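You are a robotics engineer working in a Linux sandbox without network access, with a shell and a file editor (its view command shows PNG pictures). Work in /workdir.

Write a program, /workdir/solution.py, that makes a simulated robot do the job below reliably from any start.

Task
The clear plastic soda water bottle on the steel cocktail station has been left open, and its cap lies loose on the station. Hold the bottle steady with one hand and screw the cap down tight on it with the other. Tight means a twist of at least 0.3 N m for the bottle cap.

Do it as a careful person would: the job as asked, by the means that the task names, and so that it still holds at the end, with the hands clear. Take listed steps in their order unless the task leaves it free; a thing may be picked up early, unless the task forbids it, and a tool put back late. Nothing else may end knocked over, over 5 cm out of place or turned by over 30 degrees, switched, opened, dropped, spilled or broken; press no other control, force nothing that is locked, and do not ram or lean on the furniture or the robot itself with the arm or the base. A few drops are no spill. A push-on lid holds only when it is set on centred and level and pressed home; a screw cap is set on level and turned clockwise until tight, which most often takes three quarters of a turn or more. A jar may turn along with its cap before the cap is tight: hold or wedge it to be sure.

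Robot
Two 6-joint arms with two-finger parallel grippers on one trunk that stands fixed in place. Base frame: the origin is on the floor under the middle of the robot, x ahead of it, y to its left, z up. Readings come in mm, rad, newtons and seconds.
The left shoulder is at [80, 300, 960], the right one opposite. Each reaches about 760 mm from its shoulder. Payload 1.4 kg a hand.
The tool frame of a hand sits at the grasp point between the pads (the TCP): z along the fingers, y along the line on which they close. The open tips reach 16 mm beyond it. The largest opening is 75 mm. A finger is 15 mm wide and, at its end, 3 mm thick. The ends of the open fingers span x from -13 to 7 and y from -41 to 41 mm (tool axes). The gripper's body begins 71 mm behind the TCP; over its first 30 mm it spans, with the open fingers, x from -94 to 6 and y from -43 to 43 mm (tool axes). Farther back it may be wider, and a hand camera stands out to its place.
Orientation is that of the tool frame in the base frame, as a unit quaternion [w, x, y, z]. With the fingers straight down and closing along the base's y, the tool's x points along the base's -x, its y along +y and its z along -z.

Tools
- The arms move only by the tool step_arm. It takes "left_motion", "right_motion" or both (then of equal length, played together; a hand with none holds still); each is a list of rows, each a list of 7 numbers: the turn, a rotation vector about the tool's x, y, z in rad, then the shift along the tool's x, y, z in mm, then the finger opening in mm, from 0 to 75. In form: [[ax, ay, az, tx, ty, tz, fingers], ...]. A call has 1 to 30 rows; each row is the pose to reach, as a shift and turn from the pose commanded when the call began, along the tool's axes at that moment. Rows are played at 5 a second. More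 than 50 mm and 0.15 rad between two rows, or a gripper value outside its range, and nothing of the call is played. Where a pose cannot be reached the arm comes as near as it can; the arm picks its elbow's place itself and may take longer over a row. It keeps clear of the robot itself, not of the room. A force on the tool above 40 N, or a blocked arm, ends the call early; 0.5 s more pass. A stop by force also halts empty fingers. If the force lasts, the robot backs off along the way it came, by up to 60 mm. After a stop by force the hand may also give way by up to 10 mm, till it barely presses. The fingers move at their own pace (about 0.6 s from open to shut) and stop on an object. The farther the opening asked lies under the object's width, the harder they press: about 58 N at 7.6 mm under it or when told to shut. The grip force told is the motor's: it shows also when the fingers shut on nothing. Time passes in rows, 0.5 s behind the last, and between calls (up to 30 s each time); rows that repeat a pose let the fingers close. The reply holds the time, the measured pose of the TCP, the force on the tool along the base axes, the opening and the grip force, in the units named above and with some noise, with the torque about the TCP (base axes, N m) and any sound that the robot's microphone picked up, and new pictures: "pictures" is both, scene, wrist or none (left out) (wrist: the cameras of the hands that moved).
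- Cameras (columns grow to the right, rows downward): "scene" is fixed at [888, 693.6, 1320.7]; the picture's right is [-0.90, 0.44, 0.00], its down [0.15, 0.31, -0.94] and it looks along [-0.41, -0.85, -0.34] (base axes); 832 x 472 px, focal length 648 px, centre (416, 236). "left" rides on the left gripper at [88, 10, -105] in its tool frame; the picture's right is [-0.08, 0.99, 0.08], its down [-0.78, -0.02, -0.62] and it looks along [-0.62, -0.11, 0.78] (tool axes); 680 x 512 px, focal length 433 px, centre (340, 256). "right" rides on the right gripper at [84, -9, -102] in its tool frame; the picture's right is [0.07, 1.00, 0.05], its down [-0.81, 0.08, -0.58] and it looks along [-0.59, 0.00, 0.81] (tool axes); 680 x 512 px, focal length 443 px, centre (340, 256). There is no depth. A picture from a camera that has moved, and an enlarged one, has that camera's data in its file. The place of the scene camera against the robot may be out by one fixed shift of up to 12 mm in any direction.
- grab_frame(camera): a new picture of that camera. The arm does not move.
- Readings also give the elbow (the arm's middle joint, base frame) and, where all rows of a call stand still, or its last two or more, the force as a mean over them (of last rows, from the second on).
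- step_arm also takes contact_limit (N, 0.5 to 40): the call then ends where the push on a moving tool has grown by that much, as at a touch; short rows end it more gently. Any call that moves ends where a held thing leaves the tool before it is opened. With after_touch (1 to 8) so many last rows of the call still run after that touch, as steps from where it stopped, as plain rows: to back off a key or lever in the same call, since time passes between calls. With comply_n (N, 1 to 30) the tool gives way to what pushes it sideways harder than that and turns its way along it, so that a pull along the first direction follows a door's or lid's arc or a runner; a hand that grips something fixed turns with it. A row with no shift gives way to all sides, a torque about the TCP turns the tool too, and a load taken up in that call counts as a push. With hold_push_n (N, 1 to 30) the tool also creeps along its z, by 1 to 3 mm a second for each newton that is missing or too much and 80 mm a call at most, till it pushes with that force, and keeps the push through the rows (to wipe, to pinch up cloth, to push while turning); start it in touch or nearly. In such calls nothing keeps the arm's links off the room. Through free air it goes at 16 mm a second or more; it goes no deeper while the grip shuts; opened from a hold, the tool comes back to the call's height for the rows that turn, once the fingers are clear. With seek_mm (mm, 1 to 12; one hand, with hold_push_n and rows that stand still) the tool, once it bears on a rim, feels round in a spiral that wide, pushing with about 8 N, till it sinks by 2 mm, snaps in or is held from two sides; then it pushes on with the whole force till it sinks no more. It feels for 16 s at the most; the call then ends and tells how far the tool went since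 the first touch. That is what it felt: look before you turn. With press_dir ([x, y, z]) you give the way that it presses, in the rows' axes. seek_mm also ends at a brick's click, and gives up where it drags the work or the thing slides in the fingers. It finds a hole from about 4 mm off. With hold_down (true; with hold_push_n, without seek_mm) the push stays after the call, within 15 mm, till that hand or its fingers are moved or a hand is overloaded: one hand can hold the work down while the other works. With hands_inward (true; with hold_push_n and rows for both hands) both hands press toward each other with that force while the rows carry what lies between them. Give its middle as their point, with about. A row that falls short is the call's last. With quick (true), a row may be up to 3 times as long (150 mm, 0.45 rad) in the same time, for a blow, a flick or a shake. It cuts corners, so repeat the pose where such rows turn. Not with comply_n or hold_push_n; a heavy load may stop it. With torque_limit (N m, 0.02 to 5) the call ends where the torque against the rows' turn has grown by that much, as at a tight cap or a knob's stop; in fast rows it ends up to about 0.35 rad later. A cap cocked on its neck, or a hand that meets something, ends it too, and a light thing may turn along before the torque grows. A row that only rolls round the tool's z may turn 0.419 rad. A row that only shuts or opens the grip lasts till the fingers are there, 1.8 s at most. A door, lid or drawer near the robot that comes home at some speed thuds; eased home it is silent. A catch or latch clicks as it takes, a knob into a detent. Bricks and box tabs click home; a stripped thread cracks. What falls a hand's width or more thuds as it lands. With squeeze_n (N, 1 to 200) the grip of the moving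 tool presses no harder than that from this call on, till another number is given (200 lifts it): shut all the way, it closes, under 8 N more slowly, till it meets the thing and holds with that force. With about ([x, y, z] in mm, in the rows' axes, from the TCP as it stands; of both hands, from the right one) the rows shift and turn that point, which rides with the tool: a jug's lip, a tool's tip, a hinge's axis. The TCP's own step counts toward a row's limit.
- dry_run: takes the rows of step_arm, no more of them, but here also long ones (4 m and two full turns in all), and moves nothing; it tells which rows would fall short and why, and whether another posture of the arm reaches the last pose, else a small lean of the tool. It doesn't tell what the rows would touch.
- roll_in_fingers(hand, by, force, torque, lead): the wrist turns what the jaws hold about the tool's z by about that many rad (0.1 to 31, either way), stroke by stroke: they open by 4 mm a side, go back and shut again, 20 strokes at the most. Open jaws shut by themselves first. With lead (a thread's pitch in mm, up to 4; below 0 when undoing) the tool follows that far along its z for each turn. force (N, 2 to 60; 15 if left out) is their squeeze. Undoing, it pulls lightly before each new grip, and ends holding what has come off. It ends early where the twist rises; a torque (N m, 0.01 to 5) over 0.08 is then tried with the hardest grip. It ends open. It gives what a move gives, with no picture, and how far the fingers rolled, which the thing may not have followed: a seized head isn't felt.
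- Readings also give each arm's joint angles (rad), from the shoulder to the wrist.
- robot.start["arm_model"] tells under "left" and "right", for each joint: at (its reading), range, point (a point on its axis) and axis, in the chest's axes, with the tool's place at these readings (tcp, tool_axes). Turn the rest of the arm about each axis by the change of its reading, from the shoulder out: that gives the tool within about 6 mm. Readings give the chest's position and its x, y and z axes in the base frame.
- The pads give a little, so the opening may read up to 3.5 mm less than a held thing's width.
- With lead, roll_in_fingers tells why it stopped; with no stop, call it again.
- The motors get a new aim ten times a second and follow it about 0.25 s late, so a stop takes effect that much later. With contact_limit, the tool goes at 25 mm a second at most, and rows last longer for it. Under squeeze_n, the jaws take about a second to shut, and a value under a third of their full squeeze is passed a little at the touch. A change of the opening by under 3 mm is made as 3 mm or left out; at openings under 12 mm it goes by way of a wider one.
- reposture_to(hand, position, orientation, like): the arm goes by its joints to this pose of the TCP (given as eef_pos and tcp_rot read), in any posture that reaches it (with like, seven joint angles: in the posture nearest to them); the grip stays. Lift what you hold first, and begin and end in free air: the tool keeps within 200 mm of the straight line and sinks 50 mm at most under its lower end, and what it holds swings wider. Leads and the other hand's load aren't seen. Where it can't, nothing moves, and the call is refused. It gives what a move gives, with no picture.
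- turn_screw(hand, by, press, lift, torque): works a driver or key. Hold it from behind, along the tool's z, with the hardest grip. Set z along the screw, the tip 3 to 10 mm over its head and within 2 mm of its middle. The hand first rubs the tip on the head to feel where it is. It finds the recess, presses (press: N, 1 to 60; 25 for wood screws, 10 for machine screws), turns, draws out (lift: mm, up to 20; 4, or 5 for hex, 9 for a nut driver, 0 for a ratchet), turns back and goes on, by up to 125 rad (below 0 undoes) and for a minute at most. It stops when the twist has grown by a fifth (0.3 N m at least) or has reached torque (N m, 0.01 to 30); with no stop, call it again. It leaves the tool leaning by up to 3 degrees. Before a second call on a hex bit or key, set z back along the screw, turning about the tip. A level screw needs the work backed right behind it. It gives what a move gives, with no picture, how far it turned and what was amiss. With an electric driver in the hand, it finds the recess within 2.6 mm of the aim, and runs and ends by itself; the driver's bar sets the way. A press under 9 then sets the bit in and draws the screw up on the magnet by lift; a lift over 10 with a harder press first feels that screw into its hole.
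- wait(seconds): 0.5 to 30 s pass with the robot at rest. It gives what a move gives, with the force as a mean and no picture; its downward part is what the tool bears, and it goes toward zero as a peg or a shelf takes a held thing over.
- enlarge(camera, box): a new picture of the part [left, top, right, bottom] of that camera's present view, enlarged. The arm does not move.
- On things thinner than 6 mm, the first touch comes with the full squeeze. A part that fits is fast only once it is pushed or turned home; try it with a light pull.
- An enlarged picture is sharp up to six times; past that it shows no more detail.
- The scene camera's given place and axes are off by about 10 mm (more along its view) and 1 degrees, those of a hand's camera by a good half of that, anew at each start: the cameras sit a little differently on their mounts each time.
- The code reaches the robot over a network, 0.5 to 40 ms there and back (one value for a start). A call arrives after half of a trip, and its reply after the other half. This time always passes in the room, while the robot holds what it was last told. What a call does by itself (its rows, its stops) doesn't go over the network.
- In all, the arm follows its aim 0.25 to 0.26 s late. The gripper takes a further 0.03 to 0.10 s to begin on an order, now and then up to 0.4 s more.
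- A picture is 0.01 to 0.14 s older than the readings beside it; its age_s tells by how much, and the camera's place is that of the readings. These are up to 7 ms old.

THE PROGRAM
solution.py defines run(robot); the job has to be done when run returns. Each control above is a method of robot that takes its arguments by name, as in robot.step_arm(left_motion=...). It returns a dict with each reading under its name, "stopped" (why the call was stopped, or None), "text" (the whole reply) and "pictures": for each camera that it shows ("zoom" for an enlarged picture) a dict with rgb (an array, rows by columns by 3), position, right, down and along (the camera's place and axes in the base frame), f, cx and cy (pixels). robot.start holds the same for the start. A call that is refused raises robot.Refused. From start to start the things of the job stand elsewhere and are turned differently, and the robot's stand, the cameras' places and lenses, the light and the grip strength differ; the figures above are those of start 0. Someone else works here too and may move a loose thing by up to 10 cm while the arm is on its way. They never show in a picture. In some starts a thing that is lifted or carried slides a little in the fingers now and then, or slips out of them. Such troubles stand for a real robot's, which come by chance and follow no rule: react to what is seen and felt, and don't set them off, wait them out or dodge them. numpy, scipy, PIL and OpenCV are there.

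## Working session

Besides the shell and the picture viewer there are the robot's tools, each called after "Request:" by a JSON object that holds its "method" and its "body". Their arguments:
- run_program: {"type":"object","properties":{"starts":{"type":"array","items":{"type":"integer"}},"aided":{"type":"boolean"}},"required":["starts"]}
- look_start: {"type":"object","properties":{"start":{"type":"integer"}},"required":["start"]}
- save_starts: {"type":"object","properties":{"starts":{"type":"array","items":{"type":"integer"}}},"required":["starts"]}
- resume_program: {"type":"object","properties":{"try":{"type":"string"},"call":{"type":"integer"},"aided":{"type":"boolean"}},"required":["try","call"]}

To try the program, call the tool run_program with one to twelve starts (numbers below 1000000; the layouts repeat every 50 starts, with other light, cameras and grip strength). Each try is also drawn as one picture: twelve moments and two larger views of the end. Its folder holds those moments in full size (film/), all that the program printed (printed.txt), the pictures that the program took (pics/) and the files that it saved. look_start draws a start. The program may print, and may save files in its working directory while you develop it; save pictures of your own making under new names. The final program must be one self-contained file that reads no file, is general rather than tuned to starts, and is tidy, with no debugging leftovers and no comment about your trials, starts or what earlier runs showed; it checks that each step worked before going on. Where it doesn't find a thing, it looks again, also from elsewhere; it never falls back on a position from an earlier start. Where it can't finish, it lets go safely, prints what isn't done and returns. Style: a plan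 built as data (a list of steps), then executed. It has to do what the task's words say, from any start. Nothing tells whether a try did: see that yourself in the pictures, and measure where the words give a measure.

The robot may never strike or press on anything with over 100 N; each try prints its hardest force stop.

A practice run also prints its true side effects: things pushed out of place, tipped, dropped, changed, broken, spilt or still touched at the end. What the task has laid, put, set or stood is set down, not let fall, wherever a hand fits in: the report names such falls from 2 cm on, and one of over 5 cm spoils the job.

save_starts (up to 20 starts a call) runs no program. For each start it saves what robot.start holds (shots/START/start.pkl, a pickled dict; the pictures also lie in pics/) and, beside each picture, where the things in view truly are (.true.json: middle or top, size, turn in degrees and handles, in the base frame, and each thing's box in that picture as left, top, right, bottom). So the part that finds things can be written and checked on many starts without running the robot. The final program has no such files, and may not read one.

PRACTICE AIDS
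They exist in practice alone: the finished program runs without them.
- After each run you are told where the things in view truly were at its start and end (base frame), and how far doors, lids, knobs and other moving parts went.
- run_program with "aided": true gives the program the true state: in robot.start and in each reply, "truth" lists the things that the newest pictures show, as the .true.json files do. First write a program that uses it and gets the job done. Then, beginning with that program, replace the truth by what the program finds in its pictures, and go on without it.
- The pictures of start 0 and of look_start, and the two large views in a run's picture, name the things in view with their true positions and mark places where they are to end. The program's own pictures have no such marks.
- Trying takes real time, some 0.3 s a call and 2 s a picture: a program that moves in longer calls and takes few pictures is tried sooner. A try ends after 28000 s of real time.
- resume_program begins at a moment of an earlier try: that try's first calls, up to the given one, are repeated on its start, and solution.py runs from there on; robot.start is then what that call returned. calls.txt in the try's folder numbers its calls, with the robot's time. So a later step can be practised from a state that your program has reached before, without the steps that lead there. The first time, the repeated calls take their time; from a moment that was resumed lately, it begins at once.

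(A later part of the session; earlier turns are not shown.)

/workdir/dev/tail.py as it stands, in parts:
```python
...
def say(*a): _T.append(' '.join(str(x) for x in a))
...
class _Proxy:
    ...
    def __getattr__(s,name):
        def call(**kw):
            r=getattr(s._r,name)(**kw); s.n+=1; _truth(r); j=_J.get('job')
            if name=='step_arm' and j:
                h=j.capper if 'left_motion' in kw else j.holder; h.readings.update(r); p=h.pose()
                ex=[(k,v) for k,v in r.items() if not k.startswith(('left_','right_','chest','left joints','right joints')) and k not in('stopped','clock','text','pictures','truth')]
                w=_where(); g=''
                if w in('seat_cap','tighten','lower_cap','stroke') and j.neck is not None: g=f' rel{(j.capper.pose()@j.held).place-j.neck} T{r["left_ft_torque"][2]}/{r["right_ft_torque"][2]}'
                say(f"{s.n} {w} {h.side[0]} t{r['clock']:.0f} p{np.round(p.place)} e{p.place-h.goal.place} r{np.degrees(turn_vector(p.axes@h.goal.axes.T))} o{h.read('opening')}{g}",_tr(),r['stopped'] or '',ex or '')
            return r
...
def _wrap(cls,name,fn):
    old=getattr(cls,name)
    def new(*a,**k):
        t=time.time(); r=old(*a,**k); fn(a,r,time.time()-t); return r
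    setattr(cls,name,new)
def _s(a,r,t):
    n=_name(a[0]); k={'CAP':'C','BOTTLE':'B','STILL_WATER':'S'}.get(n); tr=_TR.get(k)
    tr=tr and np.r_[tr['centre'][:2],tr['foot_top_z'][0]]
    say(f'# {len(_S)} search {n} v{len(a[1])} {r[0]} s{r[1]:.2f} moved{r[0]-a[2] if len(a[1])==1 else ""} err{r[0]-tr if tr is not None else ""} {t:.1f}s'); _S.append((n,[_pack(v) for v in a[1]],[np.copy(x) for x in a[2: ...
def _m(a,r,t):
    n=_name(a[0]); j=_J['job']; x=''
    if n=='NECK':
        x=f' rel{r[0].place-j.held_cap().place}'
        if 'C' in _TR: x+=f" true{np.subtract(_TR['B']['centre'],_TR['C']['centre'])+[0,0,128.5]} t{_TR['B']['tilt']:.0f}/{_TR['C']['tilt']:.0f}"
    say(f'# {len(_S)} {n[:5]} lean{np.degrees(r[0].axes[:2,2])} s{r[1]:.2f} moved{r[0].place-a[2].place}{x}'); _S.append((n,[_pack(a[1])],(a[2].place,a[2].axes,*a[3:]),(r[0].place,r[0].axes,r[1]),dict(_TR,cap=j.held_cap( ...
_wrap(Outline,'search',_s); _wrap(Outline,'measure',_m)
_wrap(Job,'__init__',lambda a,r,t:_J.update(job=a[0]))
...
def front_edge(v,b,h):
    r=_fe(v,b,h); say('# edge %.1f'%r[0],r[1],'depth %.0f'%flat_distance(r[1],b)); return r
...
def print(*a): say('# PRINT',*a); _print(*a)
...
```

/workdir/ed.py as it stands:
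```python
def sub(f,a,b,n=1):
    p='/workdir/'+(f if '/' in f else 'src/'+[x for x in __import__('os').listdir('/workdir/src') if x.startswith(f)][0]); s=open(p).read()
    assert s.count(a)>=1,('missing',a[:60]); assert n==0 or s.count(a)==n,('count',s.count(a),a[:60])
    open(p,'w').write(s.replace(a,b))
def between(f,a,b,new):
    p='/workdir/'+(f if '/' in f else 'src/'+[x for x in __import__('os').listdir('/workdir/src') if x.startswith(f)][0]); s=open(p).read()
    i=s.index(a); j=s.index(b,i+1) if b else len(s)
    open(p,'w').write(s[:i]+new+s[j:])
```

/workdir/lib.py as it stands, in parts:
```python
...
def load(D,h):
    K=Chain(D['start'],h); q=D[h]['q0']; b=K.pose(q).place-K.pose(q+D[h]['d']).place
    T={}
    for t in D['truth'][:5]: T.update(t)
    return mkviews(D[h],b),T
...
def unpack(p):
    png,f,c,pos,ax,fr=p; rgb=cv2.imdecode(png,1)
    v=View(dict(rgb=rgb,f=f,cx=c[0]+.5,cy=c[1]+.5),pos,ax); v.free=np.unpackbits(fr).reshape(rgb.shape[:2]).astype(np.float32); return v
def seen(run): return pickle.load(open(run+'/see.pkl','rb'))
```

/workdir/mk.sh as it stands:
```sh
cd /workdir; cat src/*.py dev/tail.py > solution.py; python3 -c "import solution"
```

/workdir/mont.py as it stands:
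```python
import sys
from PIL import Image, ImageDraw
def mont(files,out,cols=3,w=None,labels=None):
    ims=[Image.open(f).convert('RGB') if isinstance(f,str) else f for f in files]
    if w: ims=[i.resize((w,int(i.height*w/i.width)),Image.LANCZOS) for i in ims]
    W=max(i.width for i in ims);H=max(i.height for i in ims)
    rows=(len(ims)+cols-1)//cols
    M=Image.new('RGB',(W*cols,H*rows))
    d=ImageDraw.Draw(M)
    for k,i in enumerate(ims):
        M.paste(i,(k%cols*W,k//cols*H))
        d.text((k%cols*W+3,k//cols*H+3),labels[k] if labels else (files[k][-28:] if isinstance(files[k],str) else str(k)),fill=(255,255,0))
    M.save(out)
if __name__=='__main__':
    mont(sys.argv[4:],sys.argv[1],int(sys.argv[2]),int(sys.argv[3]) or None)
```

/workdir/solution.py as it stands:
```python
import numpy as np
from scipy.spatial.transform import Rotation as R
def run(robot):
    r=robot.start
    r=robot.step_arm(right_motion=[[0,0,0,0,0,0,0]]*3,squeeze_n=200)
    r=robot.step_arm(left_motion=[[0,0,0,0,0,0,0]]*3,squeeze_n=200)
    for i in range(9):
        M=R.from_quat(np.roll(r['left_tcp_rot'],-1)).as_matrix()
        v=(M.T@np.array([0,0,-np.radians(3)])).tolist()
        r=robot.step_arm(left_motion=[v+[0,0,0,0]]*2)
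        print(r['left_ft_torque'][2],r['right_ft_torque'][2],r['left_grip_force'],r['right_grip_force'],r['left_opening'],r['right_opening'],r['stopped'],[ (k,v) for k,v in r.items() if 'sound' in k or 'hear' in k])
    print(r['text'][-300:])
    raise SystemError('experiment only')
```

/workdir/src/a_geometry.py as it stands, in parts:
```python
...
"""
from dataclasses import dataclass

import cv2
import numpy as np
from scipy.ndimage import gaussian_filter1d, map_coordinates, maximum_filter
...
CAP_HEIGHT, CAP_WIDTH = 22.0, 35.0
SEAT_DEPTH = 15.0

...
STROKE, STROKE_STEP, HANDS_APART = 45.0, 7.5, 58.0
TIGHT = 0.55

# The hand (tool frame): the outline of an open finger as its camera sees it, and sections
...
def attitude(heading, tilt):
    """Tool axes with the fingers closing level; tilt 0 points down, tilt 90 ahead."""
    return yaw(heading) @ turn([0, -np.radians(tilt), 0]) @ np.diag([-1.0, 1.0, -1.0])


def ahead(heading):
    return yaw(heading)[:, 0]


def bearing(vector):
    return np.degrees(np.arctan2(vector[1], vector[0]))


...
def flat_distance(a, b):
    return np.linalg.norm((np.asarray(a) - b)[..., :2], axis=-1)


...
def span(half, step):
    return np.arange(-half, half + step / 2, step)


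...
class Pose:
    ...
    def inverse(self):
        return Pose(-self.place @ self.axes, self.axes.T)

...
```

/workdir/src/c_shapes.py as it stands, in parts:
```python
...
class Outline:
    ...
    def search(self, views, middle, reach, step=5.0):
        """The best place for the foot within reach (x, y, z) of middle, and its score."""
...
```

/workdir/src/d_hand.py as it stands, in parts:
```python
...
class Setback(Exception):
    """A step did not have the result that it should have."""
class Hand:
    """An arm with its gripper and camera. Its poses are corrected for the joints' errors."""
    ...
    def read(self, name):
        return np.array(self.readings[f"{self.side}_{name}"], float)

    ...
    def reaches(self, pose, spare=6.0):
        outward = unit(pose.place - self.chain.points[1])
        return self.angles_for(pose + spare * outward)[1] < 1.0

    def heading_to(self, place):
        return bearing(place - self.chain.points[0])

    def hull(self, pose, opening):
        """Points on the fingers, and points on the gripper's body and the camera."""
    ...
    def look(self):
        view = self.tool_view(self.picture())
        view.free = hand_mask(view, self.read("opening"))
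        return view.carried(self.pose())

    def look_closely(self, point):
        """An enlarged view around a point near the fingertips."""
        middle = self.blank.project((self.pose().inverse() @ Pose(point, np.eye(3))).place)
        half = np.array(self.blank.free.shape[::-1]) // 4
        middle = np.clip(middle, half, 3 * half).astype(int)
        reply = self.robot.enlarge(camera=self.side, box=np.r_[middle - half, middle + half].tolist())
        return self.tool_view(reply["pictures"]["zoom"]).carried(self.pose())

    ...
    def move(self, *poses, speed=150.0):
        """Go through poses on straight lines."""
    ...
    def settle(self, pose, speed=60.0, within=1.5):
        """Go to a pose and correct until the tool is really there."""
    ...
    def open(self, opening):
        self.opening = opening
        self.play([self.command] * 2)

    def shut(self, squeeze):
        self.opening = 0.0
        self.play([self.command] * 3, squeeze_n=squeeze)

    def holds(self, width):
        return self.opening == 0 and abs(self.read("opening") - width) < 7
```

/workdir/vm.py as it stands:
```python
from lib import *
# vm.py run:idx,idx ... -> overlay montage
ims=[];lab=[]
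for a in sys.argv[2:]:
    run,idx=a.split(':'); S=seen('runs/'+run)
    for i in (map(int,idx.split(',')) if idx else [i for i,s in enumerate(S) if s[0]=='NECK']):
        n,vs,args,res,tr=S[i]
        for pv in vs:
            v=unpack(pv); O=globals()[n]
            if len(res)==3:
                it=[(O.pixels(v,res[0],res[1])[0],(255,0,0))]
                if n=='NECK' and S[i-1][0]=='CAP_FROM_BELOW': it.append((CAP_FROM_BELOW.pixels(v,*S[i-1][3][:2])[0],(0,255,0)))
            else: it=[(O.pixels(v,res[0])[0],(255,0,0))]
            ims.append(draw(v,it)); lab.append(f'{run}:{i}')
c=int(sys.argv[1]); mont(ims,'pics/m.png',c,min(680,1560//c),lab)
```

View /workdir/runs/016_start3/film.png

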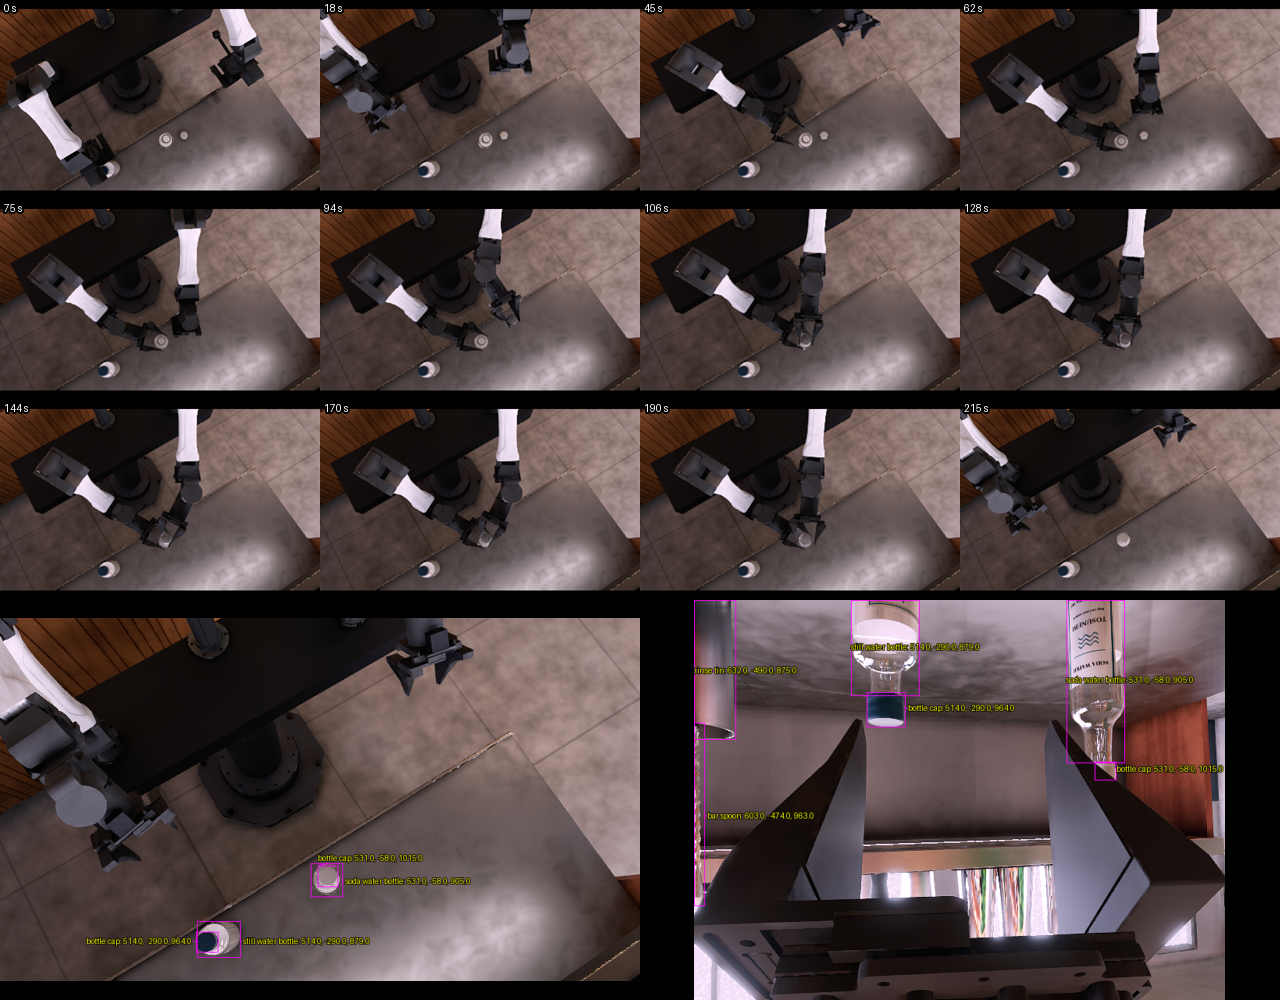

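```bash
cd /workdir && python3 - <<'E'
import pickle,numpy as np
for n in range(40):
    s=pickle.load(open(f'shots/{n}/start.pkl','rb'))
    l,r=np.array(s['left_eef_pos']),np.array(s['right_eef_pos'])
    if np.abs(l-[397,299,885]).max()>8 or np.abs(r-[397,-301,885]).max()>8 or n in(3,8,15): print(n,l,r,s['right_tcp_rot'])
E
head -14 runs/016_start3/log.txt | cut -c1-120; grep STILL runs/016_start3/log.txt; ls runs/016_start3/pics | head; grep -n ' seat_cap' runs/016_start29/log.txt | sed 's/  */ /g' | cut -c1-200 | sed -n 5,22p
```

```text
3 [397.4 301.  885. ] [ 397.  -297.9  885.7] [0.002, -0.004, 1.0, 0.003]
8 [396.6 301.3 885.6] [ 307.  -300.3  884.6] [0.003, 0.0, 1.0, 0.003]
15 [397.9 299.2 885.1] [ 397.  -302.3  883.9] [0.0, 0.001, 1.0, -0.001]
16 [400.  299.3 901.5] [ 397.2 -303.2  884.6] [0.002, 0.0, 1.0, -0.004]
17 [397.1 299.6 885.1] [ 305.9 -302.6  884.3] [0.001, 0.001, 1.0, -0.004]
36 [397.9 301.5 884.8] [ 398.2 -298.1  874.9] [0.003, -0.004, 1.0, 0.003]
1 calibrate r t2 p[ 311. -270. 1021.] e[0.9 0.1 1. ] r[ 0.1  0.1 -0. ] o75.1 B[537. -51. 905.] y-23 t0 C[556.  30. 798.]
3 calibrate r t4 p[ 324. -291. 1062.] e[-0.8 -1.  -2.8] r[-0.1  0.4 -0.1] o75.1 B[537. -51. 905.] y-23 t0 C[556.  30. 79
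5 calibrate r t6 p[ 362. -147. 1004.] e[-3.  -1.9 -1.3] r[-0.2  0.7  0.1] o75.1 B[537. -51. 905.] y-23 t0 C[556.  30. 79
7 calibrate r t8 p[ 369. -130. 1065.] e[-0.7 -0.1  0.4] r[ 0.1 -0.1 -0.1] o75.1 B[537. -51. 905.] y-23 t0 C[556.  30. 79
# cal right [ 4.4 -0.4 -0.1] [18.2 -1.1 -4. ] lens [  74.5  -11.4 -107.1] room 0.2
9 rest r t10 p[ 327. -270. 1041.] e[-2.8 -0.1  0.6] r[-0.1  0.4  0.1] o75.1 B[537. -51. 905.] y-23 t0 C[556.  30. 798.] 
10 calibrate l t12 p[ 309.  270. 1019.] e[-0.7 -0.2 -0.6] r[-0.2  0.3  0.2] o75.1 B[537. -51. 905.] y-23 t0 C[556.  30. 
12 calibrate l t14 p[ 325.  290. 1062.] e[ 0.   0.  -2.5] r[0.1 0.2 0.1] o75.1 B[537. -51. 905.] y-23 t0 C[556.  30. 798
14 calibrate l t16 p[ 364.  144. 1003.] e[-1.3 -0.8 -2.1] r[ 0.2  0.3 -0.2] o75.1 B[537. -51. 905.] y-23 t0 C[556.  30. 
16 calibrate l t18 p[ 370.  131. 1065.] e[-0.1  0.7  0.3] r[-0.1  0.   0.2] o75.1 B[537. -51. 905.] y-23 t0 C[556.  30. 
# cal left [1.  1.4 1.4] [ 4.3 -2.9 -0.8] lens [ 73.1   9.4 -87.5] room -0.1
18 rest l t21 p[ 330.  269. 1040.] e[-0.4 -0.9  0.4] r[-0.1  0.1 -0.1] o75.1 B[537. -51. 905.] y-23 t0 C[556.  30. 798.]
# 0 search BOTTLE v4 [539.7 -47.9 789.3] s0.43 moved err[2.7 3.1 2.3] 33.0s
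# 1 search BOTTLE v4 [543.6 -55.3 786. ] s0.53 moved err[ 6.6 -4.3 -1. ] 1.2s
# 2 search STILL_WATER v4 [ 522.5 -287.8  788.2] s0.31 moved err[8.5 2.2 1.2] 3.3s
000_left.json
000_left.png
000_right.json
000_right.png
000_scene.json
000_scene.png
002_right.json
002_right.png
004_right.json
004_right.png
71:65 seat_cap l t112 p[ 595. -129. 1048.] e[-1.1 -1.8 0.9] r[-0.1 -0.2 0.2] o34.0 rel[-1.1 -1.9 12.9] T0.01/0.04 B[ 593. -134. 897.] y-78 t0 C[ 589. -137. 1039.] y81 t1 
72:66 seat_cap l t112 p[ 596. -128. 1046.] e[-0.3 -0.2 -0.9] r[ 0.1 -0. 0.4] o34.0 rel[-0.2 -0.2 11.1] T0.07/-0.02 B[ 593. -134. 897.] y-78 t0 C[ 590. -136. 1037.] y82 t1 
75:68 seat_cap l t115 p[ 598. -125. 1041.] e[-0. 0.6 0.1] r[-0.2 -0. -0. ] o34.0 rel[-0. 0.5 6.2] T0.05/-0.03 B[ 593. -134. 897.] y-78 t0 C[ 592. -133. 1031.] y81 t0 
77:70 seat_cap l t118 p[ 600. -125. 1034.] e[ 2.4 -0.1 10.4] r[-1.3 -1.3 -0. ] o34.0 rel[ 2.8 -0.2 -0.6] T0.06/0.01 B[ 593. -134. 897.] y-79 t1 C[ 595. -133. 1026.] y81 t2 
79:72 seat_cap l t119 p[ 599. -127. 1034.] e[ 2.4 -0.7 10.9] r[-1.5 -1.5 -0.1] o34.0 rel[ 1.7 -1.2 1.1] T0.08/0.05 B[ 593. -134. 897.] y-79 t1 C[ 595. -134. 1026.] y81 t2 
81:74 seat_cap l t121 p[ 599. -128. 1034.] e[ 2.8 -1. 10.7] r[-1.5 -1.5 -0.2] o34.0 rel[ 2.1 -0.9 0.5] T-0.01/-0.03 B[ 593. -134. 897.] y-79 t1 C[ 595. -134. 1026.] y81 t2 
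83:76 seat_cap l t122 p[ 598. -128. 1035.] e[ 3.4 -0.3 11.2] r[-1.5 -1.5 -0.1] o34.0 rel[2.2 0.2 1.1] T-0.01/-0.02 B[ 593. -134. 897.] y-79 t1 C[ 595. -133. 1026.] y81 t3 
85:78 seat_cap l t123 p[ 597. -128. 1035.] e[ 3.2 0.5 11.3] r[-1.5 -1.5 -0. ] o34.0 rel[1.5 0.4 0.7] T-0.02/-0.03 B[ 593. -134. 897.] y-79 t1 C[ 594. -133. 1026.] y81 t2 
87:80 seat_cap l t124 p[ 597. -128. 1035.] e[ 3.6 1.1 11. ] r[-1.5 -1.5 0.2] o34.0 rel[1.5 0.2 0.2] T-0.01/-0.07 B[ 593. -134. 897.] y-79 t1 C[ 594. -133. 1026.] y82 t2 
89:82 seat_cap l t126 p[ 596. -129. 1034.] e[ 2.9 1.1 10. ] r[-1.2 -1.4 0.3] o34.0 rel[ 0.6 -0.3 -0.4] T-0.06/-0.07 B[ 593. -134. 897.] y-79 t1 C[ 593. -134. 1025.] y82 t2 
91:84 seat_cap l t127 p[ 596. -129. 1034.] e[ 2.8 1.2 10. ] r[-1.2 -1.4 0.4] o34.0 rel[ 0.4 -0.1 0.2] T-0.02/-0.04 B[ 593. -134. 897.] y-79 t1 C[ 593. -134. 1025.] y82 t2 
93:86 seat_cap l t128 p[ 596. -129. 1030.] e[2.4 1.2 6.6] r[-1. -1.2 0.4] o34.0 rel[ 0.3 -0.5 -2.9] T-0.01/-0.04 B[ 593. -134. 897.] y-79 t1 C[ 593. -134. 1022.] y82 t2 
95:88 seat_cap l t130 p[ 596. -129. 1028.] e[2.7 0.8 4.4] r[-0.9 -1.1 0.4] o34.0 rel[-1.2 0.5 -3. ] T0.02/-0.01 B[ 593. -134. 897.] y-78 t0 C[ 592. -134. 1019.] y82 t2 
97:90 seat_cap l t131 p[ 595. -129. 1028.] e[3.2 1. 4.8] r[-1. -1.1 0.4] o34.0 rel[-1.8 1.8 -1.1] T0.0/-0.03 B[ 593. -134. 897.] y-78 t0 C[ 592. -134. 1019.] y82 t2 
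99:92 seat_cap l t132 p[ 593. -127. 1028.] e[3.8 1.8 4.7] r[-1. -1.2 0.5] o34.0 rel[-3.1 3.4 -2.6] T0.0/0.0 B[ 592. -132. 897.] y-78 t0 C[ 591. -132. 1019.] y82 t2 
101:94 seat_cap l t134 p[ 594. -126. 1028.] e[3.4 1.4 4.4] r[-0.9 -1. 0.6] o34.0 rel[-4.6 1.9 -2.2] T-0.01/-0.05 B[ 592. -132. 897.] y-78 t0 C[ 591. -132. 1019.] y82 t2 
103:96 seat_cap l t135 p[ 595. -124. 1027.] e[4.1 2.9 3.7] r[-0.9 -1. 0.8] o34.0 rel[-3.5 3.8 -2.6] T0.12/-0.03 B[ 592. -132. 897.] y-78 t0 C[ 591. -132. 1019.] y82 t2 
105:98 seat_cap l t136 p[ 594. -126. 1028.] e[3. 1.6 4.1] r[-0.9 -1. 0.6] o34.0 rel[-5.5 1.9 -1.9] T0.07/-0.02 B[ 592. -132. 897.] y-78 t0 C[ 591. -132. 1019.] y82 t2 
```

```bash
cd /workdir && nproc && cat > t12.py <<'E'
from lib import *
from multiprocessing import Pool
def f(run):
    o=[]; rng=np.random.default_rng(0)
    for n,vs,args,res,tr in seen(run):
        if n in('CAP','BOTTLE') and len(vs)==1:
            v=[unpack(vs[0])]; O=globals()[n]; fs=[]
            for d in (35,45,60,80,100):
                for a in rng.uniform(0,360,3):
                    m=res[0]+d*ahead(a); p,s=O.search(v,m,*args[1:])
                    if flat_distance(p,res[0])>6: fs.append((s,d,flat_distance(p,res[0])))
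            o.append((n,res[1],max(fs)))
    return o
if __name__=='__main__':
    R=sum(Pool(4).map(f,sorted(glob.glob('runs/01[56]_*'))),[])
    for n in('CAP','BOTTLE'):
        print(n,'true',' '.join('%.2f'%s for s in sorted(r[1] for r in R if r[0]==n)))
        print(n,'false',' '.join('%.2f(%d,%d)'%s for s in sorted((r[2] for r in R if r[0]==n),reverse=True)[:16]))
E
time OMP_NUM_THREADS=1 python3 t12.py
```

```text
2
CAP true 0.59 0.62 0.64 0.68 0.69 0.69 0.69 0.69 0.69 0.70 0.70 0.70 0.71 0.71 0.71 0.72 0.72 0.73 0.73 0.73 0.73 0.73 0.74 0.74 0.74 0.75 0.75 0.75 0.75 0.76 0.76 0.76 0.76 0.76 0.77 0.77 0.78 0.78 0.78 0.78 0.78 0.79 0.79 0.80 0.81 0.81 0.82 0.82 0.84
CAP false 0.50(45,19) 0.49(45,16) 0.48(35,19) 0.48(100,142) 0.43(45,22) 0.40(100,125) 0.38(100,118) 0.38(100,100) 0.35(100,136) 0.34(100,89) 0.33(100,135) 0.33(100,134) 0.32(100,110) 0.32(100,122) 0.31(60,100) 0.30(100,122)
BOTTLE true 0.37 0.37 0.39 0.40 0.41 0.48 0.50 0.51 0.51 0.52 0.52 0.54 0.54 0.54 0.54 0.56 0.57 0.58 0.58 0.58 0.59 0.59 0.60 0.60 0.61 0.61 0.62 0.63 0.65 0.66 0.66 0.67
BOTTLE false 0.48(60,17) 0.46(60,10) 0.43(100,97) 0.41(60,72) 0.40(45,31) 0.39(35,51) 0.39(80,156) 0.38(100,80) 0.37(100,97) 0.37(35,10) 0.36(100,99) 0.35(60,74) 0.35(45,49) 0.35(35,48) 0.34(60,84) 0.33(35,33)
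real	2m5.300s
user	4m2.265s
sys	0m1.183s
```

```bash
cd /workdir && cat > t13.py <<'E'
from lib import *
from multiprocessing import Pool
def f(run):
    o=[]; k=0
    for n,vs,args,res,tr in seen(run):
        if n in('CAP','BOTTLE') and len(vs)==1:
            v=[unpack(vs[0])]; O=globals()[n]; t=time.time()
            p,s=O.search(v,res[0],(104,104,0),4.0)
            o.append((n+str(int(args[1][0])),res[1],s,flat_distance(p,res[0]),time.time()-t,run))
    return o
if __name__=='__main__':
    R=sum(Pool(2).map(f,sorted(glob.glob('runs/01[56]_*'))),[])
    for r in R:
        if r[3]>4: print(r)
    print(len(R),np.mean([r[4] for r in R]))
E
time OMP_NUM_THREADS=1 python3 t13.py; python3 vm.py 4 016_start1:3,4 016_start30:3,4 016_start11:3,4 016_start37:3,4
```

```text
81 0.2358461750878228
real	0m11.655s
user	0m19.719s
sys	0m0.566s
```

View /workdir/pics/m.png

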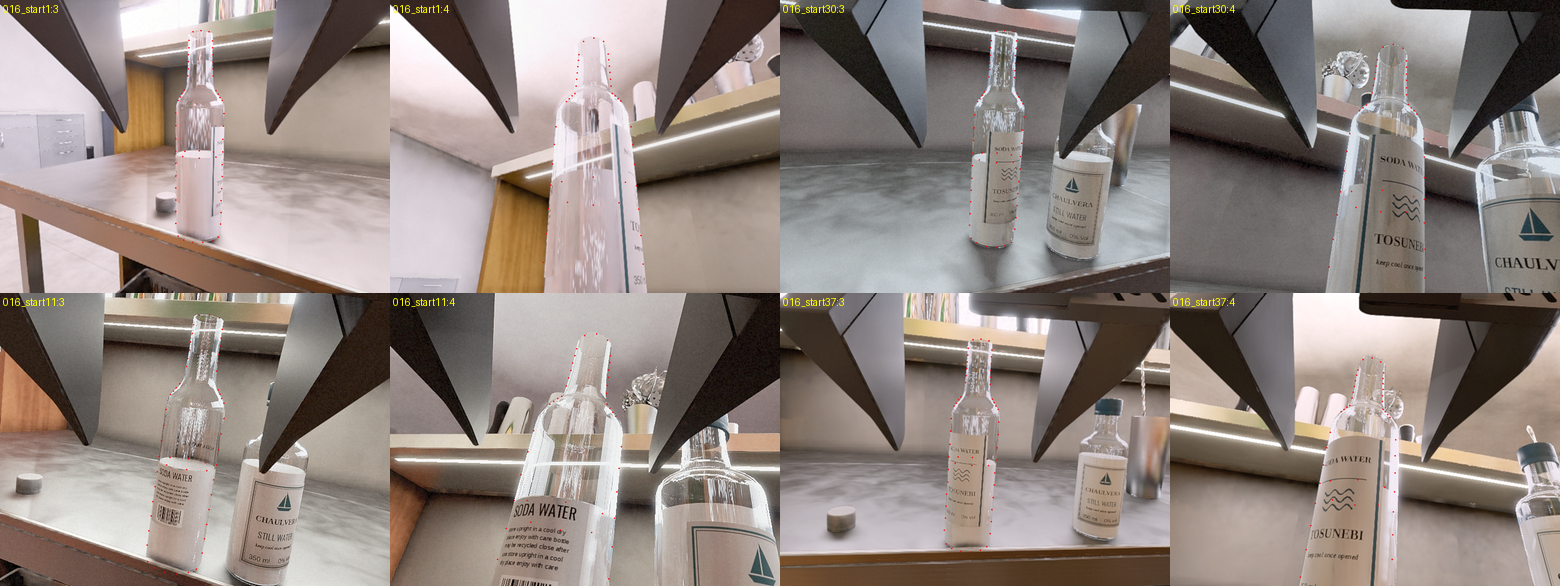

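```bash
cd /workdir && cp -r src /workdir/dev/src_016 && cat > src/e_job.py <<'E'


# ---------------------------------------------------------------- room to move

def lookout(hand, x, y, z, heading, tilt):
    mirror = 1 if hand.side == "left" else -1
    return Pose(np.array([x, mirror * y, z], float), attitude(mirror * heading, tilt))


def cap_grip(foot, heading, tilt):
    """The tool around a standing cap, with the fingertips just clear of the top."""
    lowest = 16 * np.cos(np.radians(tilt)) + 6.4 * np.sin(np.radians(tilt))
    back = 6 * np.cos(np.radians(tilt)) ** 2
    return Pose(foot + (lowest + 3) * UP - back * ahead(heading), attitude(heading, tilt))


def best(options, lack):
    """The choice with the highest merit among (merit, choice) pairs."""
    options = list(options)
    if not options:
        raise Setback(lack)
    return max(options, key=lambda option: option[0])[1]


@dataclass(eq=False)
class Stand:
    """Where the bottle stands, and the heading of the hand that holds it."""
    foot: np.ndarray
    heading: float

    def grip(self, back=0.0):
        return Pose(self.foot + HOLD_HEIGHT * UP - (back - 3) * ahead(self.heading),
                    attitude(self.heading, HOLD_TILT))

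    def overview(self):
        return Pose(self.foot + 150 * UP - 160 * ahead(self.heading), attitude(self.heading, 48))

    def way_to(self, other):
        """Stands on the way to another one. The hand swings on the left part of that way."""
        parts = np.linspace(0.2, 1, 5)
        swings = parts ** 2 if other.foot[1] > self.foot[1] else 1 - (1 - parts) ** 2
        return [Stand(self.foot + part * (other.foot - self.foot),
                      self.heading + swing * (other.heading - self.heading))
                for part, swing in zip(parts, swings)]


class Station:
    """Where things are, and what room that leaves the hands. Choices come with their merits."""

    def __init__(self, capper, holder):
        self.capper, self.holder = capper, holder
        self.inward = self.edge = None
        self.home = self.stand = self.neighbour = self.cap = None

    def depth(self, points):
        return (points - self.edge) @ ahead(self.inward)

    def moved(self, place, left, depth):
        """A place shifted along the edge, and brought to a depth behind it."""
        return place + yaw(self.inward) @ [depth - self.depth(place), left, 0]

    def room(self, hand, pose, opening, bottle=None, other=None):
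        """The least distance of a hand from the top, the bottles and the other hand."""
        fingers, rest = hand.hull(pose, opening)
        points = np.vstack([fingers, rest])
        gaps = [np.maximum(rest[:, 2] - self.edge[2] + 5, -self.depth(rest)).min()]
        for foot, height in ((self.neighbour, NEIGHBOUR_HEIGHT), (bottle, BOTTLE_HEIGHT)):
            if foot is not None:
                above, off = points[:, 2] - foot[2] - height, flat_distance(points, foot)
                gaps += [np.maximum(above + 50, off - 30).min(), np.maximum(above, off - 19).min()]
        if other is not None:
            gaps.append(cdist(points, other).min() - 6)
        return min(gaps)

    def capper_room(self, poses, stand=None):
        stand = stand or self.stand
        other = np.vstack(self.holder.hull(stand.grip(), BOTTLE_WIDTH + 3))
        return min(self.room(self.capper, pose, CAP_OPENING, stand.foot, other) for pose in poses)

    def neck_headings(self, foot):
        """The headings, in clockwise order, from which the neck of a bottle can be reached."""
        top, headings = foot + (BOTTLE_HEIGHT - SEAT_DEPTH) * UP, []
        for heading in self.capper.heading_to(foot) + np.arange(STROKE / 2, -70, -STROKE_STEP):
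            pose = cap_grip(top, heading, CAP_TILT)
            if (self.room(self.capper, pose, CAP_OPENING) > 12
                    and self.capper.reaches(pose + 45 * UP, 12)):
                headings.append(heading)
        return headings

    @staticmethod
    def stroke(headings, stand):
        """Those of the headings at the neck that make one stroke clear of the holding hand."""
        clear = [heading for heading in headings if heading < stand.heading - HANDS_APART]
        return clear[:int(STROKE / STROKE_STEP) + 1]

    def bottle_grips(self, foot):
        """Stands at which the bottle can be taken."""
        natural, headings = self.holder.heading_to(foot), self.neck_headings(foot)
        for swing in span(50, 5):
            stand = Stand(foot, natural + swing)
            way = [stand.grip(back) for back in (0, 35, 70)]
            room = min(self.room(self.holder, pose, OPEN) for pose in way)
            if room > 3 and all(map(self.holder.reaches, way)):
                strokes = 40 / max(len(self.stroke(headings, stand)), 2)
                yield min(room, 18) - 0.1 * abs(swing) - 0.4 * strokes, stand

    def cap_grips(self, foot, tilts, least, stand=None):
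        """Headings and tilts at which a cap can be taken with so much room."""
        natural = self.capper.heading_to(foot)
        for tilt in tilts:
            for swing in span(60, 6):
                pose = cap_grip(foot, natural + swing, tilt)
                room = self.capper_room([pose, pose + 30 * UP], stand)
                if room > least and self.capper.reaches(pose):
                    yield min(room, 20) - 0.1 * abs(swing), (natural + swing, tilt)

    def cap_spots(self, heading, tilt):
        """Places near the edge to which the cap can be drawn."""
        start = cap_grip(self.cap, heading, tilt)
        for left in span(140, 20):
            spot = self.moved(self.cap, left, 58)
            end = cap_grip(spot, heading, tilt)
            room = self.capper_room([pose + 4 * UP for pose in start.way_to(end, 15, 1)])
            if room > -3 and self.capper.reaches(end) and any(self.cap_grips(spot, [CAP_TILT], 18)):
                yield min(room, 12) - 0.03 * abs(left), spot

    def ways_up(self, start):
        """Ways on which the cap can rise past the bottle to the height of the neck."""
        for left in (0, 20, 40, 60):
            low = start + left * ahead(self.inward + 90)
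            high = low + (BOTTLE_HEIGHT + 5) * UP
            yield min(self.capper_room(low.way_to(high, 25, 1)), 12) - 0.01 * left, [start, low, high]

    def can_slide(self, stand, past):
        """Whether the held bottle can be slid to a stand, past the things at these places."""
        def room(at):
            gaps = [flat_distance(at.foot, place) - 58 for place in past if place is not None]
            return min(gaps + [self.room(self.holder, at.grip(), BOTTLE_WIDTH)])

        least = min(room(self.stand) - 1, 10)
        return all(room(at) > least for at in self.stand.way_to(stand)) \
            and self.holder.reaches(stand.grip())

    def places(self, lefts):
        """Places for the bottle, safely behind the edge, with the upset of sliding it there."""
        depth = self.depth(self.home.foot)
        yield 0, self.home.foot
        for left in lefts:
            for deep in {max(depth, 45), np.clip(depth, 45, 65)}:
                foot = self.moved(self.home.foot, left, deep)
                yield 4 + 0.4 * flat_distance(foot, self.home.foot), foot

    def roomy_stands(self):
        """Stands that leave room to take the cap."""
        for upset, foot in self.places((-25, -50, -80, -120, -160)):
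            stand = Stand(foot, self.home.heading)
            if self.can_slide(stand, [self.neighbour, self.cap]):
                for merit, _ in self.cap_grips(self.cap, STEEP_TILTS, 0, stand):
                    yield 3 * min(merit, 14) - upset, stand

    def work_stands(self):
        """Stands, and strokes there, with which the cap can be turned."""
        for upset, foot in self.places((0, 20, 40, 60, 80, 110, 140, 180, 230)):
            headings = self.neck_headings(foot)
            for swing in range(-24, 61, 12):
                stand = Stand(foot, self.home.heading + swing)
                stroke = self.stroke(headings, stand)
                if len(stroke) > 2 and self.can_slide(stand, [self.neighbour]):
                    yield -1400 / np.ptp(stroke) - upset - 0.3 * abs(swing), (stand, stroke)


# ---------------------------------------------------------------- the job

class Job:
    """The steps of the job. Each raises Setback where it does not get its result."""

    def __init__(self, robot):
        readings = dict(robot.start)
        self.capper, self.holder = Hand(robot, "left", readings), Hand(robot, "right", readings)
        self.station = Station(self.capper, self.holder)
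        self.views, self.lookouts = {}, cycle([OTHER_LOOKOUTS, LOOKOUTS])
        self.room_heading = self.bottle = None
        self.held = self.way_up = self.cap_stand = None
        self.stroke = self.neck = self.seat = None
        self.turned = 0.0

    # What has been achieved

    def calibrated(self):
        return self.room_heading is not None

    def bottle_held(self):
        return self.holder.holds(BOTTLE_WIDTH)

    def cap_taken(self):
        return self.cap_seated() or self.capper.holds(CAP_WIDTH)

    def cap_lifted(self):
        return self.cap_taken() and self.way_up is not None

    def cap_seated(self):
        return self.seat is not None

    def check_grips(self):
        if not self.bottle_held():
            raise Setback("the bottle has left the fingers")
        if not self.capper.holds(CAP_WIDTH):
            raise Setback("the cap has left the fingers")

    # Looking

    def calibrate(self):
        headings = []
        for hand in (self.holder, self.capper):
            hand.move(hand.goal + -40 * ahead(0), speed=80)
            self.views[hand], heading = hand.calibrate([lookout(hand, *at) for at in LOOKOUTS])
            headings.append(heading)
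            hand.move(lookout(hand, *REST))
        self.room_heading = np.degrees(np.angle(np.exp(4j * np.radians(headings)).sum())) / 4

    def look_around(self, hand):
        """Views of the station: those not yet used, else new ones from other places."""
        if hand in self.views:
            return self.views.pop(hand)
        views = []
        for place in next(self.lookouts):
            hand.move(lookout(hand, *place))
            views.append(hand.look())
        hand.move(lookout(hand, *REST))
        return views

    def find(self, views, outline, name):
        level, doubt = (790, 50) if self.station.edge is None else (self.station.edge[2], 5)
        foot, score = outline.search(views, np.array([590, 0, level]), (220, 400, doubt))
        if score < SEEN:
            raise Setback(f"the {name} is not to be seen")
        return foot

    def sight(self, hand, outline, foot, name, reach=25):
        """Check from close by that a thing still stands there, and place it more exactly."""
        views = [hand.look()]
        found, score = outline.search(views, foot, (reach, reach, 6), 2.0)
        _, elsewhere = outline.search(views, foot, (112, 112, 0), 4.0)
        if score < max(SEEN, elsewhere - 0.05) or flat_distance(found, foot) > reach:
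            raise Setback(f"the {name} is no longer where it was")
        return found

    # The bottle

    def find_bottle(self):
        station, views = self.station, self.look_around(self.holder)
        self.bottle = self.find(views, BOTTLE, "open bottle")
        if station.edge is None:
            self.match_hands()
            station.inward, station.edge = front_edge(views + self.views[self.capper], self.bottle,
                                                      self.room_heading)
        beside = self.bottle + 220 * ahead(station.inward - 90)
        foot, score = STILL_WATER.search(views, beside, (170, 170, 5))
        if score > 0.7 * SEEN and flat_distance(foot, self.bottle) > 50:
            station.neighbour = foot

    def match_hands(self):
        """Shift the cap's hand so that both hands see the bottle in the same place."""
        twin, score = BOTTLE.search(self.views[self.capper], self.bottle, (25, 25, 15))
        if score > SEEN and flat_distance(twin, self.bottle) < 25:
            self.capper.shift += self.bottle - twin
            for view in self.views[self.capper]:
                view.position += self.bottle - twin

    def stand_off(self, stand):
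        poses = [stand.grip(back) for back in (90, 80, 70)]
        return next(filter(self.holder.reaches, poses), poses[-1])

    def hold_bottle(self):
        hand, station = self.holder, self.station
        stand = best(station.bottle_grips(self.bottle), "there is no room to take the bottle")
        hand.move(stand.overview())
        stand.foot = self.sight(hand, BOTTLE, stand.foot, "bottle")
        station.home = station.stand = stand
        hand.move(self.stand_off(stand))
        hand.settle(stand.grip(65), within=3)
        stand.foot[:2] = self.sight(hand, BOTTLE, stand.foot, "bottle", 15)[:2]
        hand.settle(stand.grip(42), within=2)
        hand.settle(stand.grip())
        hand.shut(HOLD_SQUEEZE)
        if not self.bottle_held():
            raise Setback("the fingers missed the bottle")

    def slide_bottle(self, stand):
        now = self.station.stand
        if flat_distance(stand.foot, now.foot) > 1 or stand.heading != now.heading:
            for self.station.stand in now.way_to(stand):
                self.holder.move(self.station.stand.grip(), speed=25)
            self.holder.settle(stand.grip(), speed=25, within=2.5)

    def release_bottle(self):
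        hand, stand = self.holder, self.station.stand
        hand.open(OPEN)
        if stand is not None:
            hand.move(self.stand_off(stand), stand.overview(), speed=60)
        self.station.stand = None
        hand.move(lookout(hand, *REST))

    # Taking the cap

    def find_cap(self):
        self.station.cap = self.find(self.look_around(self.capper), CAP, "cap")
        self.way_up = None

    def make_room(self):
        station = self.station
        if not any(station.cap_grips(station.cap, STEEP_TILTS + [CAP_TILT], 10)):
            stands = [*station.roomy_stands(), (-np.inf, station.stand)]
            self.slide_bottle(best(stands, "the bottle cannot be slid aside"))

    def sight_cap(self, heading):
        hand, station = self.capper, self.station
        hand.open(CAP_OPENING)
        for distance in (120, 50):
            grips = [cap_grip(station.cap, heading, tilt) for tilt in (45, 50, 55)]
            poses = [grip + -(distance + more) * grip.axes[:, 2]
                     for more in (0, 25, 50, 75) for grip in grips]
            hand.move(next(filter(hand.reaches, poses), poses[-1]))
            station.cap = self.sight(hand, CAP, station.cap, "cap")

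    def grip_cap(self, heading, tilt):
        hand, foot = self.capper, self.station.cap
        pose = cap_grip(foot, heading, tilt)
        hand.move(pose + (30 * UP - 35 * ahead(heading)))
        hand.settle(pose + 12 * UP, within=2.5)
        hand.settle(pose, speed=25)
        self.held = hand.pose().inverse() @ Pose(foot, yaw(heading))
        self.held.place[1] = 0
        hand.shut(CAP_SQUEEZE)
        if not hand.holds(CAP_WIDTH):
            raise Setback("the fingers missed the cap")

    def leave_cap(self):
        """Open the cap's hand and draw it back the way it points."""
        hand = self.capper
        hand.open(CAP_OPENING)
        back = ahead(bearing(hand.goal.axes[:, 1]) + 90)
        hand.move(hand.goal + (12 * UP + 25 * back), hand.goal + (40 * UP + 60 * back), speed=60)
        self.held = None

    def fetch_cap(self):
        """Draw the cap so near the edge that the camera of a level hand hangs beyond it."""
        hand, station = self.capper, self.station
        if any(station.cap_grips(station.cap, [CAP_TILT], 12)):
            return
        heading, tilt = best(station.cap_grips(station.cap, STEEP_TILTS, 0),
                             "there is no room to take the cap")
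        self.sight_cap(heading)
        spot = best(station.cap_spots(heading, tilt), "there is no free place for the cap")
        self.grip_cap(heading, tilt)
        try:
            end = cap_grip(spot, heading, tilt)
            hand.move(hand.goal + 6 * UP, end + 6 * UP, end + -2 * UP, speed=50)
            self.check_grips()
            station.cap = self.held_cap().place
        finally:
            self.leave_cap()

    def take_cap(self):
        heading, tilt = best(self.station.cap_grips(self.station.cap, [CAP_TILT], 6),
                             "there is no room to take the cap")
        self.sight_cap(heading)
        self.grip_cap(heading, tilt)

    def lift_cap(self):
        way = best(self.station.ways_up(self.capper.goal + 25 * UP), "there is no way up")
        self.way_up, self.cap_stand = [self.capper.goal] + way, self.station.stand
        self.capper.move(*way, speed=80)
        self.check_grips()

    # Screwing it on

    def held_cap(self):
        return self.capper.pose() @ self.held

    def over(self, place, heading):
        """The tool's pose, from a heading, that has the held cap upright at a place."""
        swing = heading + 90 - bearing(self.held.axes[1])
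        return Pose(place, yaw(swing)) @ self.held.inverse()

    def carry_cap(self):
        station = self.station
        stand, self.stroke = best(station.work_stands(), "the neck is out of reach")
        self.slide_bottle(stand)
        self.neck = stand.foot + BOTTLE_HEIGHT * UP
        self.capper.move(self.over(self.neck + 30 * UP, self.stroke[0]), speed=80)
        self.check_grips()

    def measure(self, outline, view, guess, aside, deep):
        found, score = outline.measure(view, guess, aside, deep)
        if score < SEEN:
            raise Setback("cap and neck are not to be seen together")
        return found

    def cap_offset(self, resting=False):
        """Look how far the neck is from under the held cap.

        A cap that rests on the rim tells the neck's height, and with it its distance.
        """
        view, cap = self.capper.look_closely(self.neck), self.held_cap().place
        neck = self.measure(NECK, view, Pose(self.neck, np.eye(3)), 5, 0).place
        self.neck[:2], ray = neck[:2], neck - view.position
        neck += resting * ray * np.clip(cap[2] - neck[2], -3, 3) / ray[2]
        return (neck - cap) * [1, 1, 0]

    def aim_cap(self):
        """Bring the cap level and centred just over the neck, by what the hand's camera sees."""
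        hand, heading = self.capper, self.stroke[0]
        for height, aside, deep in ((20, 14, 14), (12, 6, 6)):
            hand.settle(self.over(self.neck + height * UP, heading), speed=30, within=2)
            view = hand.look_closely(self.neck + 0.4 * height * UP)
            cap = self.measure(CAP_FROM_BELOW, view, self.held_cap(), aside, deep)
            self.held = hand.pose().inverse() @ cap
            self.neck = self.measure(NECK, view, Pose(self.neck, np.eye(3)), aside, deep).place
        hand.settle(self.over(self.neck + 6 * UP, heading), speed=15, within=2)
        for _ in range(5):
            offset = self.cap_offset()
            if np.linalg.norm(offset) < 1.2:
                break
            hand.move(hand.goal + 0.7 * offset)
        self.check_grips()

    def sunk(self):
        return self.neck[2] - self.held_cap().place[2]

    def seat_cap(self):
        hand = self.capper
        hand.move(hand.goal + -17 * UP, speed=8)
        for _ in range(16):
            if self.sunk() > 4:
                break
            hand.move(hand.goal + (0.7 * self.cap_offset(resting=True) - 0.3 * UP))
        else:
            raise Setback("the cap stays on the rim of the neck")
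        hand.move(hand.goal + -SEAT_DEPTH * UP, speed=12)
        self.check_grips()
        if self.sunk() < SEAT_DEPTH - 5:
            raise Setback("the cap does not go down on the neck")
        self.seat, self.turned = self.held_cap().place, 0.0

    def twist(self):
        """The twist between cap and bottle, as both wrists feel it."""
        return (self.capper.read("ft_torque")[2] - self.holder.read("ft_torque")[2]) / 2

    def tighten(self):
        hand = self.capper
        while self.turned < 900:
            if self.turned:
                hand.open(CAP_OPENING)
                hand.settle(self.over(self.seat, self.stroke[0]), within=2)
                hand.shut(CAP_SQUEEZE)
            self.check_grips()
            for heading in self.stroke[1:]:
                self.turned += STROKE_STEP
                hand.move(self.over(self.seat - 4 * UP, heading))
                if self.twist() > TIGHT:
                    return
        raise Setback("the cap turns without getting tight")

    # Getting clear

    def withdraw_capper(self):
        if self.held is not None:
            self.leave_cap()
        self.capper.move(lookout(self.capper, *REST))

    def raise_cap(self):
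        """Bring a cap that is still carried back to the height at which it clears the neck."""
        hand = self.capper
        hand.move(hand.goal + (self.way_up[-1].place[2] - hand.goal.place[2]) * UP, speed=30)

    def recover(self):
        """After a setback, take empty hands away, and a carried cap off the neck."""
        if not self.cap_taken():
            self.withdraw_capper()
        elif self.cap_lifted() and not self.cap_seated():
            self.raise_cap()
        if not self.bottle_held():
            self.release_bottle()

    def release_cap(self):
        """Let go of the cap: on the neck, or else where it was taken."""
        if self.cap_lifted() and not self.cap_seated():
            self.raise_cap()
            self.capper.move(self.way_up[-1], speed=80)
            self.slide_bottle(self.cap_stand)
            self.capper.move(*reversed(self.way_up), speed=60)
        self.withdraw_capper()

    def return_bottle(self):
        if self.bottle_held():
            past = [self.station.neighbour, None if self.cap_seated() else self.station.cap]
            if self.cap_seated() or self.station.can_slide(self.station.home, past):
                self.slide_bottle(self.station.home)


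# ---------------------------------------------------------------- the plan

@dataclass
class Step:
    """A step is left out where `done` tells that its result is there already."""
    aim: str
    action: Callable
    done: Callable = None


PLAN = [
    Step("calibrate the hands", Job.calibrate, Job.calibrated),
    Step("find the open bottle", Job.find_bottle, Job.bottle_held),
    Step("hold the bottle", Job.hold_bottle, Job.bottle_held),
    Step("find the cap", Job.find_cap, Job.cap_taken),
    Step("make room beside the cap", Job.make_room, Job.cap_taken),
    Step("draw the cap near the edge", Job.fetch_cap, Job.cap_taken),
    Step("take the cap", Job.take_cap, Job.cap_taken),
    Step("lift the cap", Job.lift_cap, Job.cap_lifted),
    Step("carry the cap to the bottle", Job.carry_cap, Job.cap_seated),
    Step("aim the cap at the neck", Job.aim_cap, Job.cap_seated),
    Step("set the cap on the neck", Job.seat_cap, Job.cap_seated),
    Step("screw the cap tight", Job.tighten),
]
RECOVERY = [Step("get ready for another attempt", Job.recover)]
ENDING = [
    Step("let go of the cap", Job.release_cap),
    Step("slide the bottle back to its place", Job.return_bottle),
    Step("let go of the bottle", Job.release_bottle),
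]


def perform(robot, job, step):
    """Whether a step got its result."""
    try:
        if not (step.done and step.done(job)):
            step.action(job)
    except (Setback, robot.Refused) as setback:
        print(f"Could not {step.aim}: {setback}.")
        return False
    return True


def run(robot):
    job = Job(robot)
    attempts = [PLAN] + [RECOVERY + PLAN] * RETRIES
    finished = any(all(perform(robot, job, step) for step in steps) for steps in attempts)
    cleared = all([perform(robot, job, step) for step in ENDING])
    print("The cap is screwed on tight." if finished else "Not done: the cap is not on tight.")
    if not cleared:
        print("Not done: the hands may not be clear.")
E
cat > /tmp/p.py <<'E'
from ed import *
sub('a','from dataclasses import dataclass\n','from dataclasses import dataclass\nfrom itertools import cycle\nfrom typing import Callable\n')
sub('a','SEAT_DEPTH = 15.0','NEIGHBOUR_HEIGHT = 186.0\nSEAT_DEPTH = 15.0')
sub('a','TIGHT = 0.55','TIGHT = 0.55\nRETRIES = 7')
s=open('dev/tail.py').read()
s=s.replace("if w in('seat_cap','tighten','lower_cap','stroke') and j.neck is not None","if w in('seat_cap','tighten','aim_cap') and j.neck is not None and j.held is not None")
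s=s.replace("_wrap(Outline,'search',_s)","_wrap(Outline,'search',lambda a,r,t: _s(a,r,t) if a[3][0]!=112 else (flat_distance(r[0],_S[-1][3][0])>4 and say('# RIVAL',r)))")
s=s.replace("if 'C' in _TR: x+=","if 'C' in _TR and 'B' in _TR: x+=")
open('dev/tail.py','w').write(s)
E
PYTHONPATH=/workdir python3 /tmp/p.py; sh mk.sh
```

```text
(no output)
```

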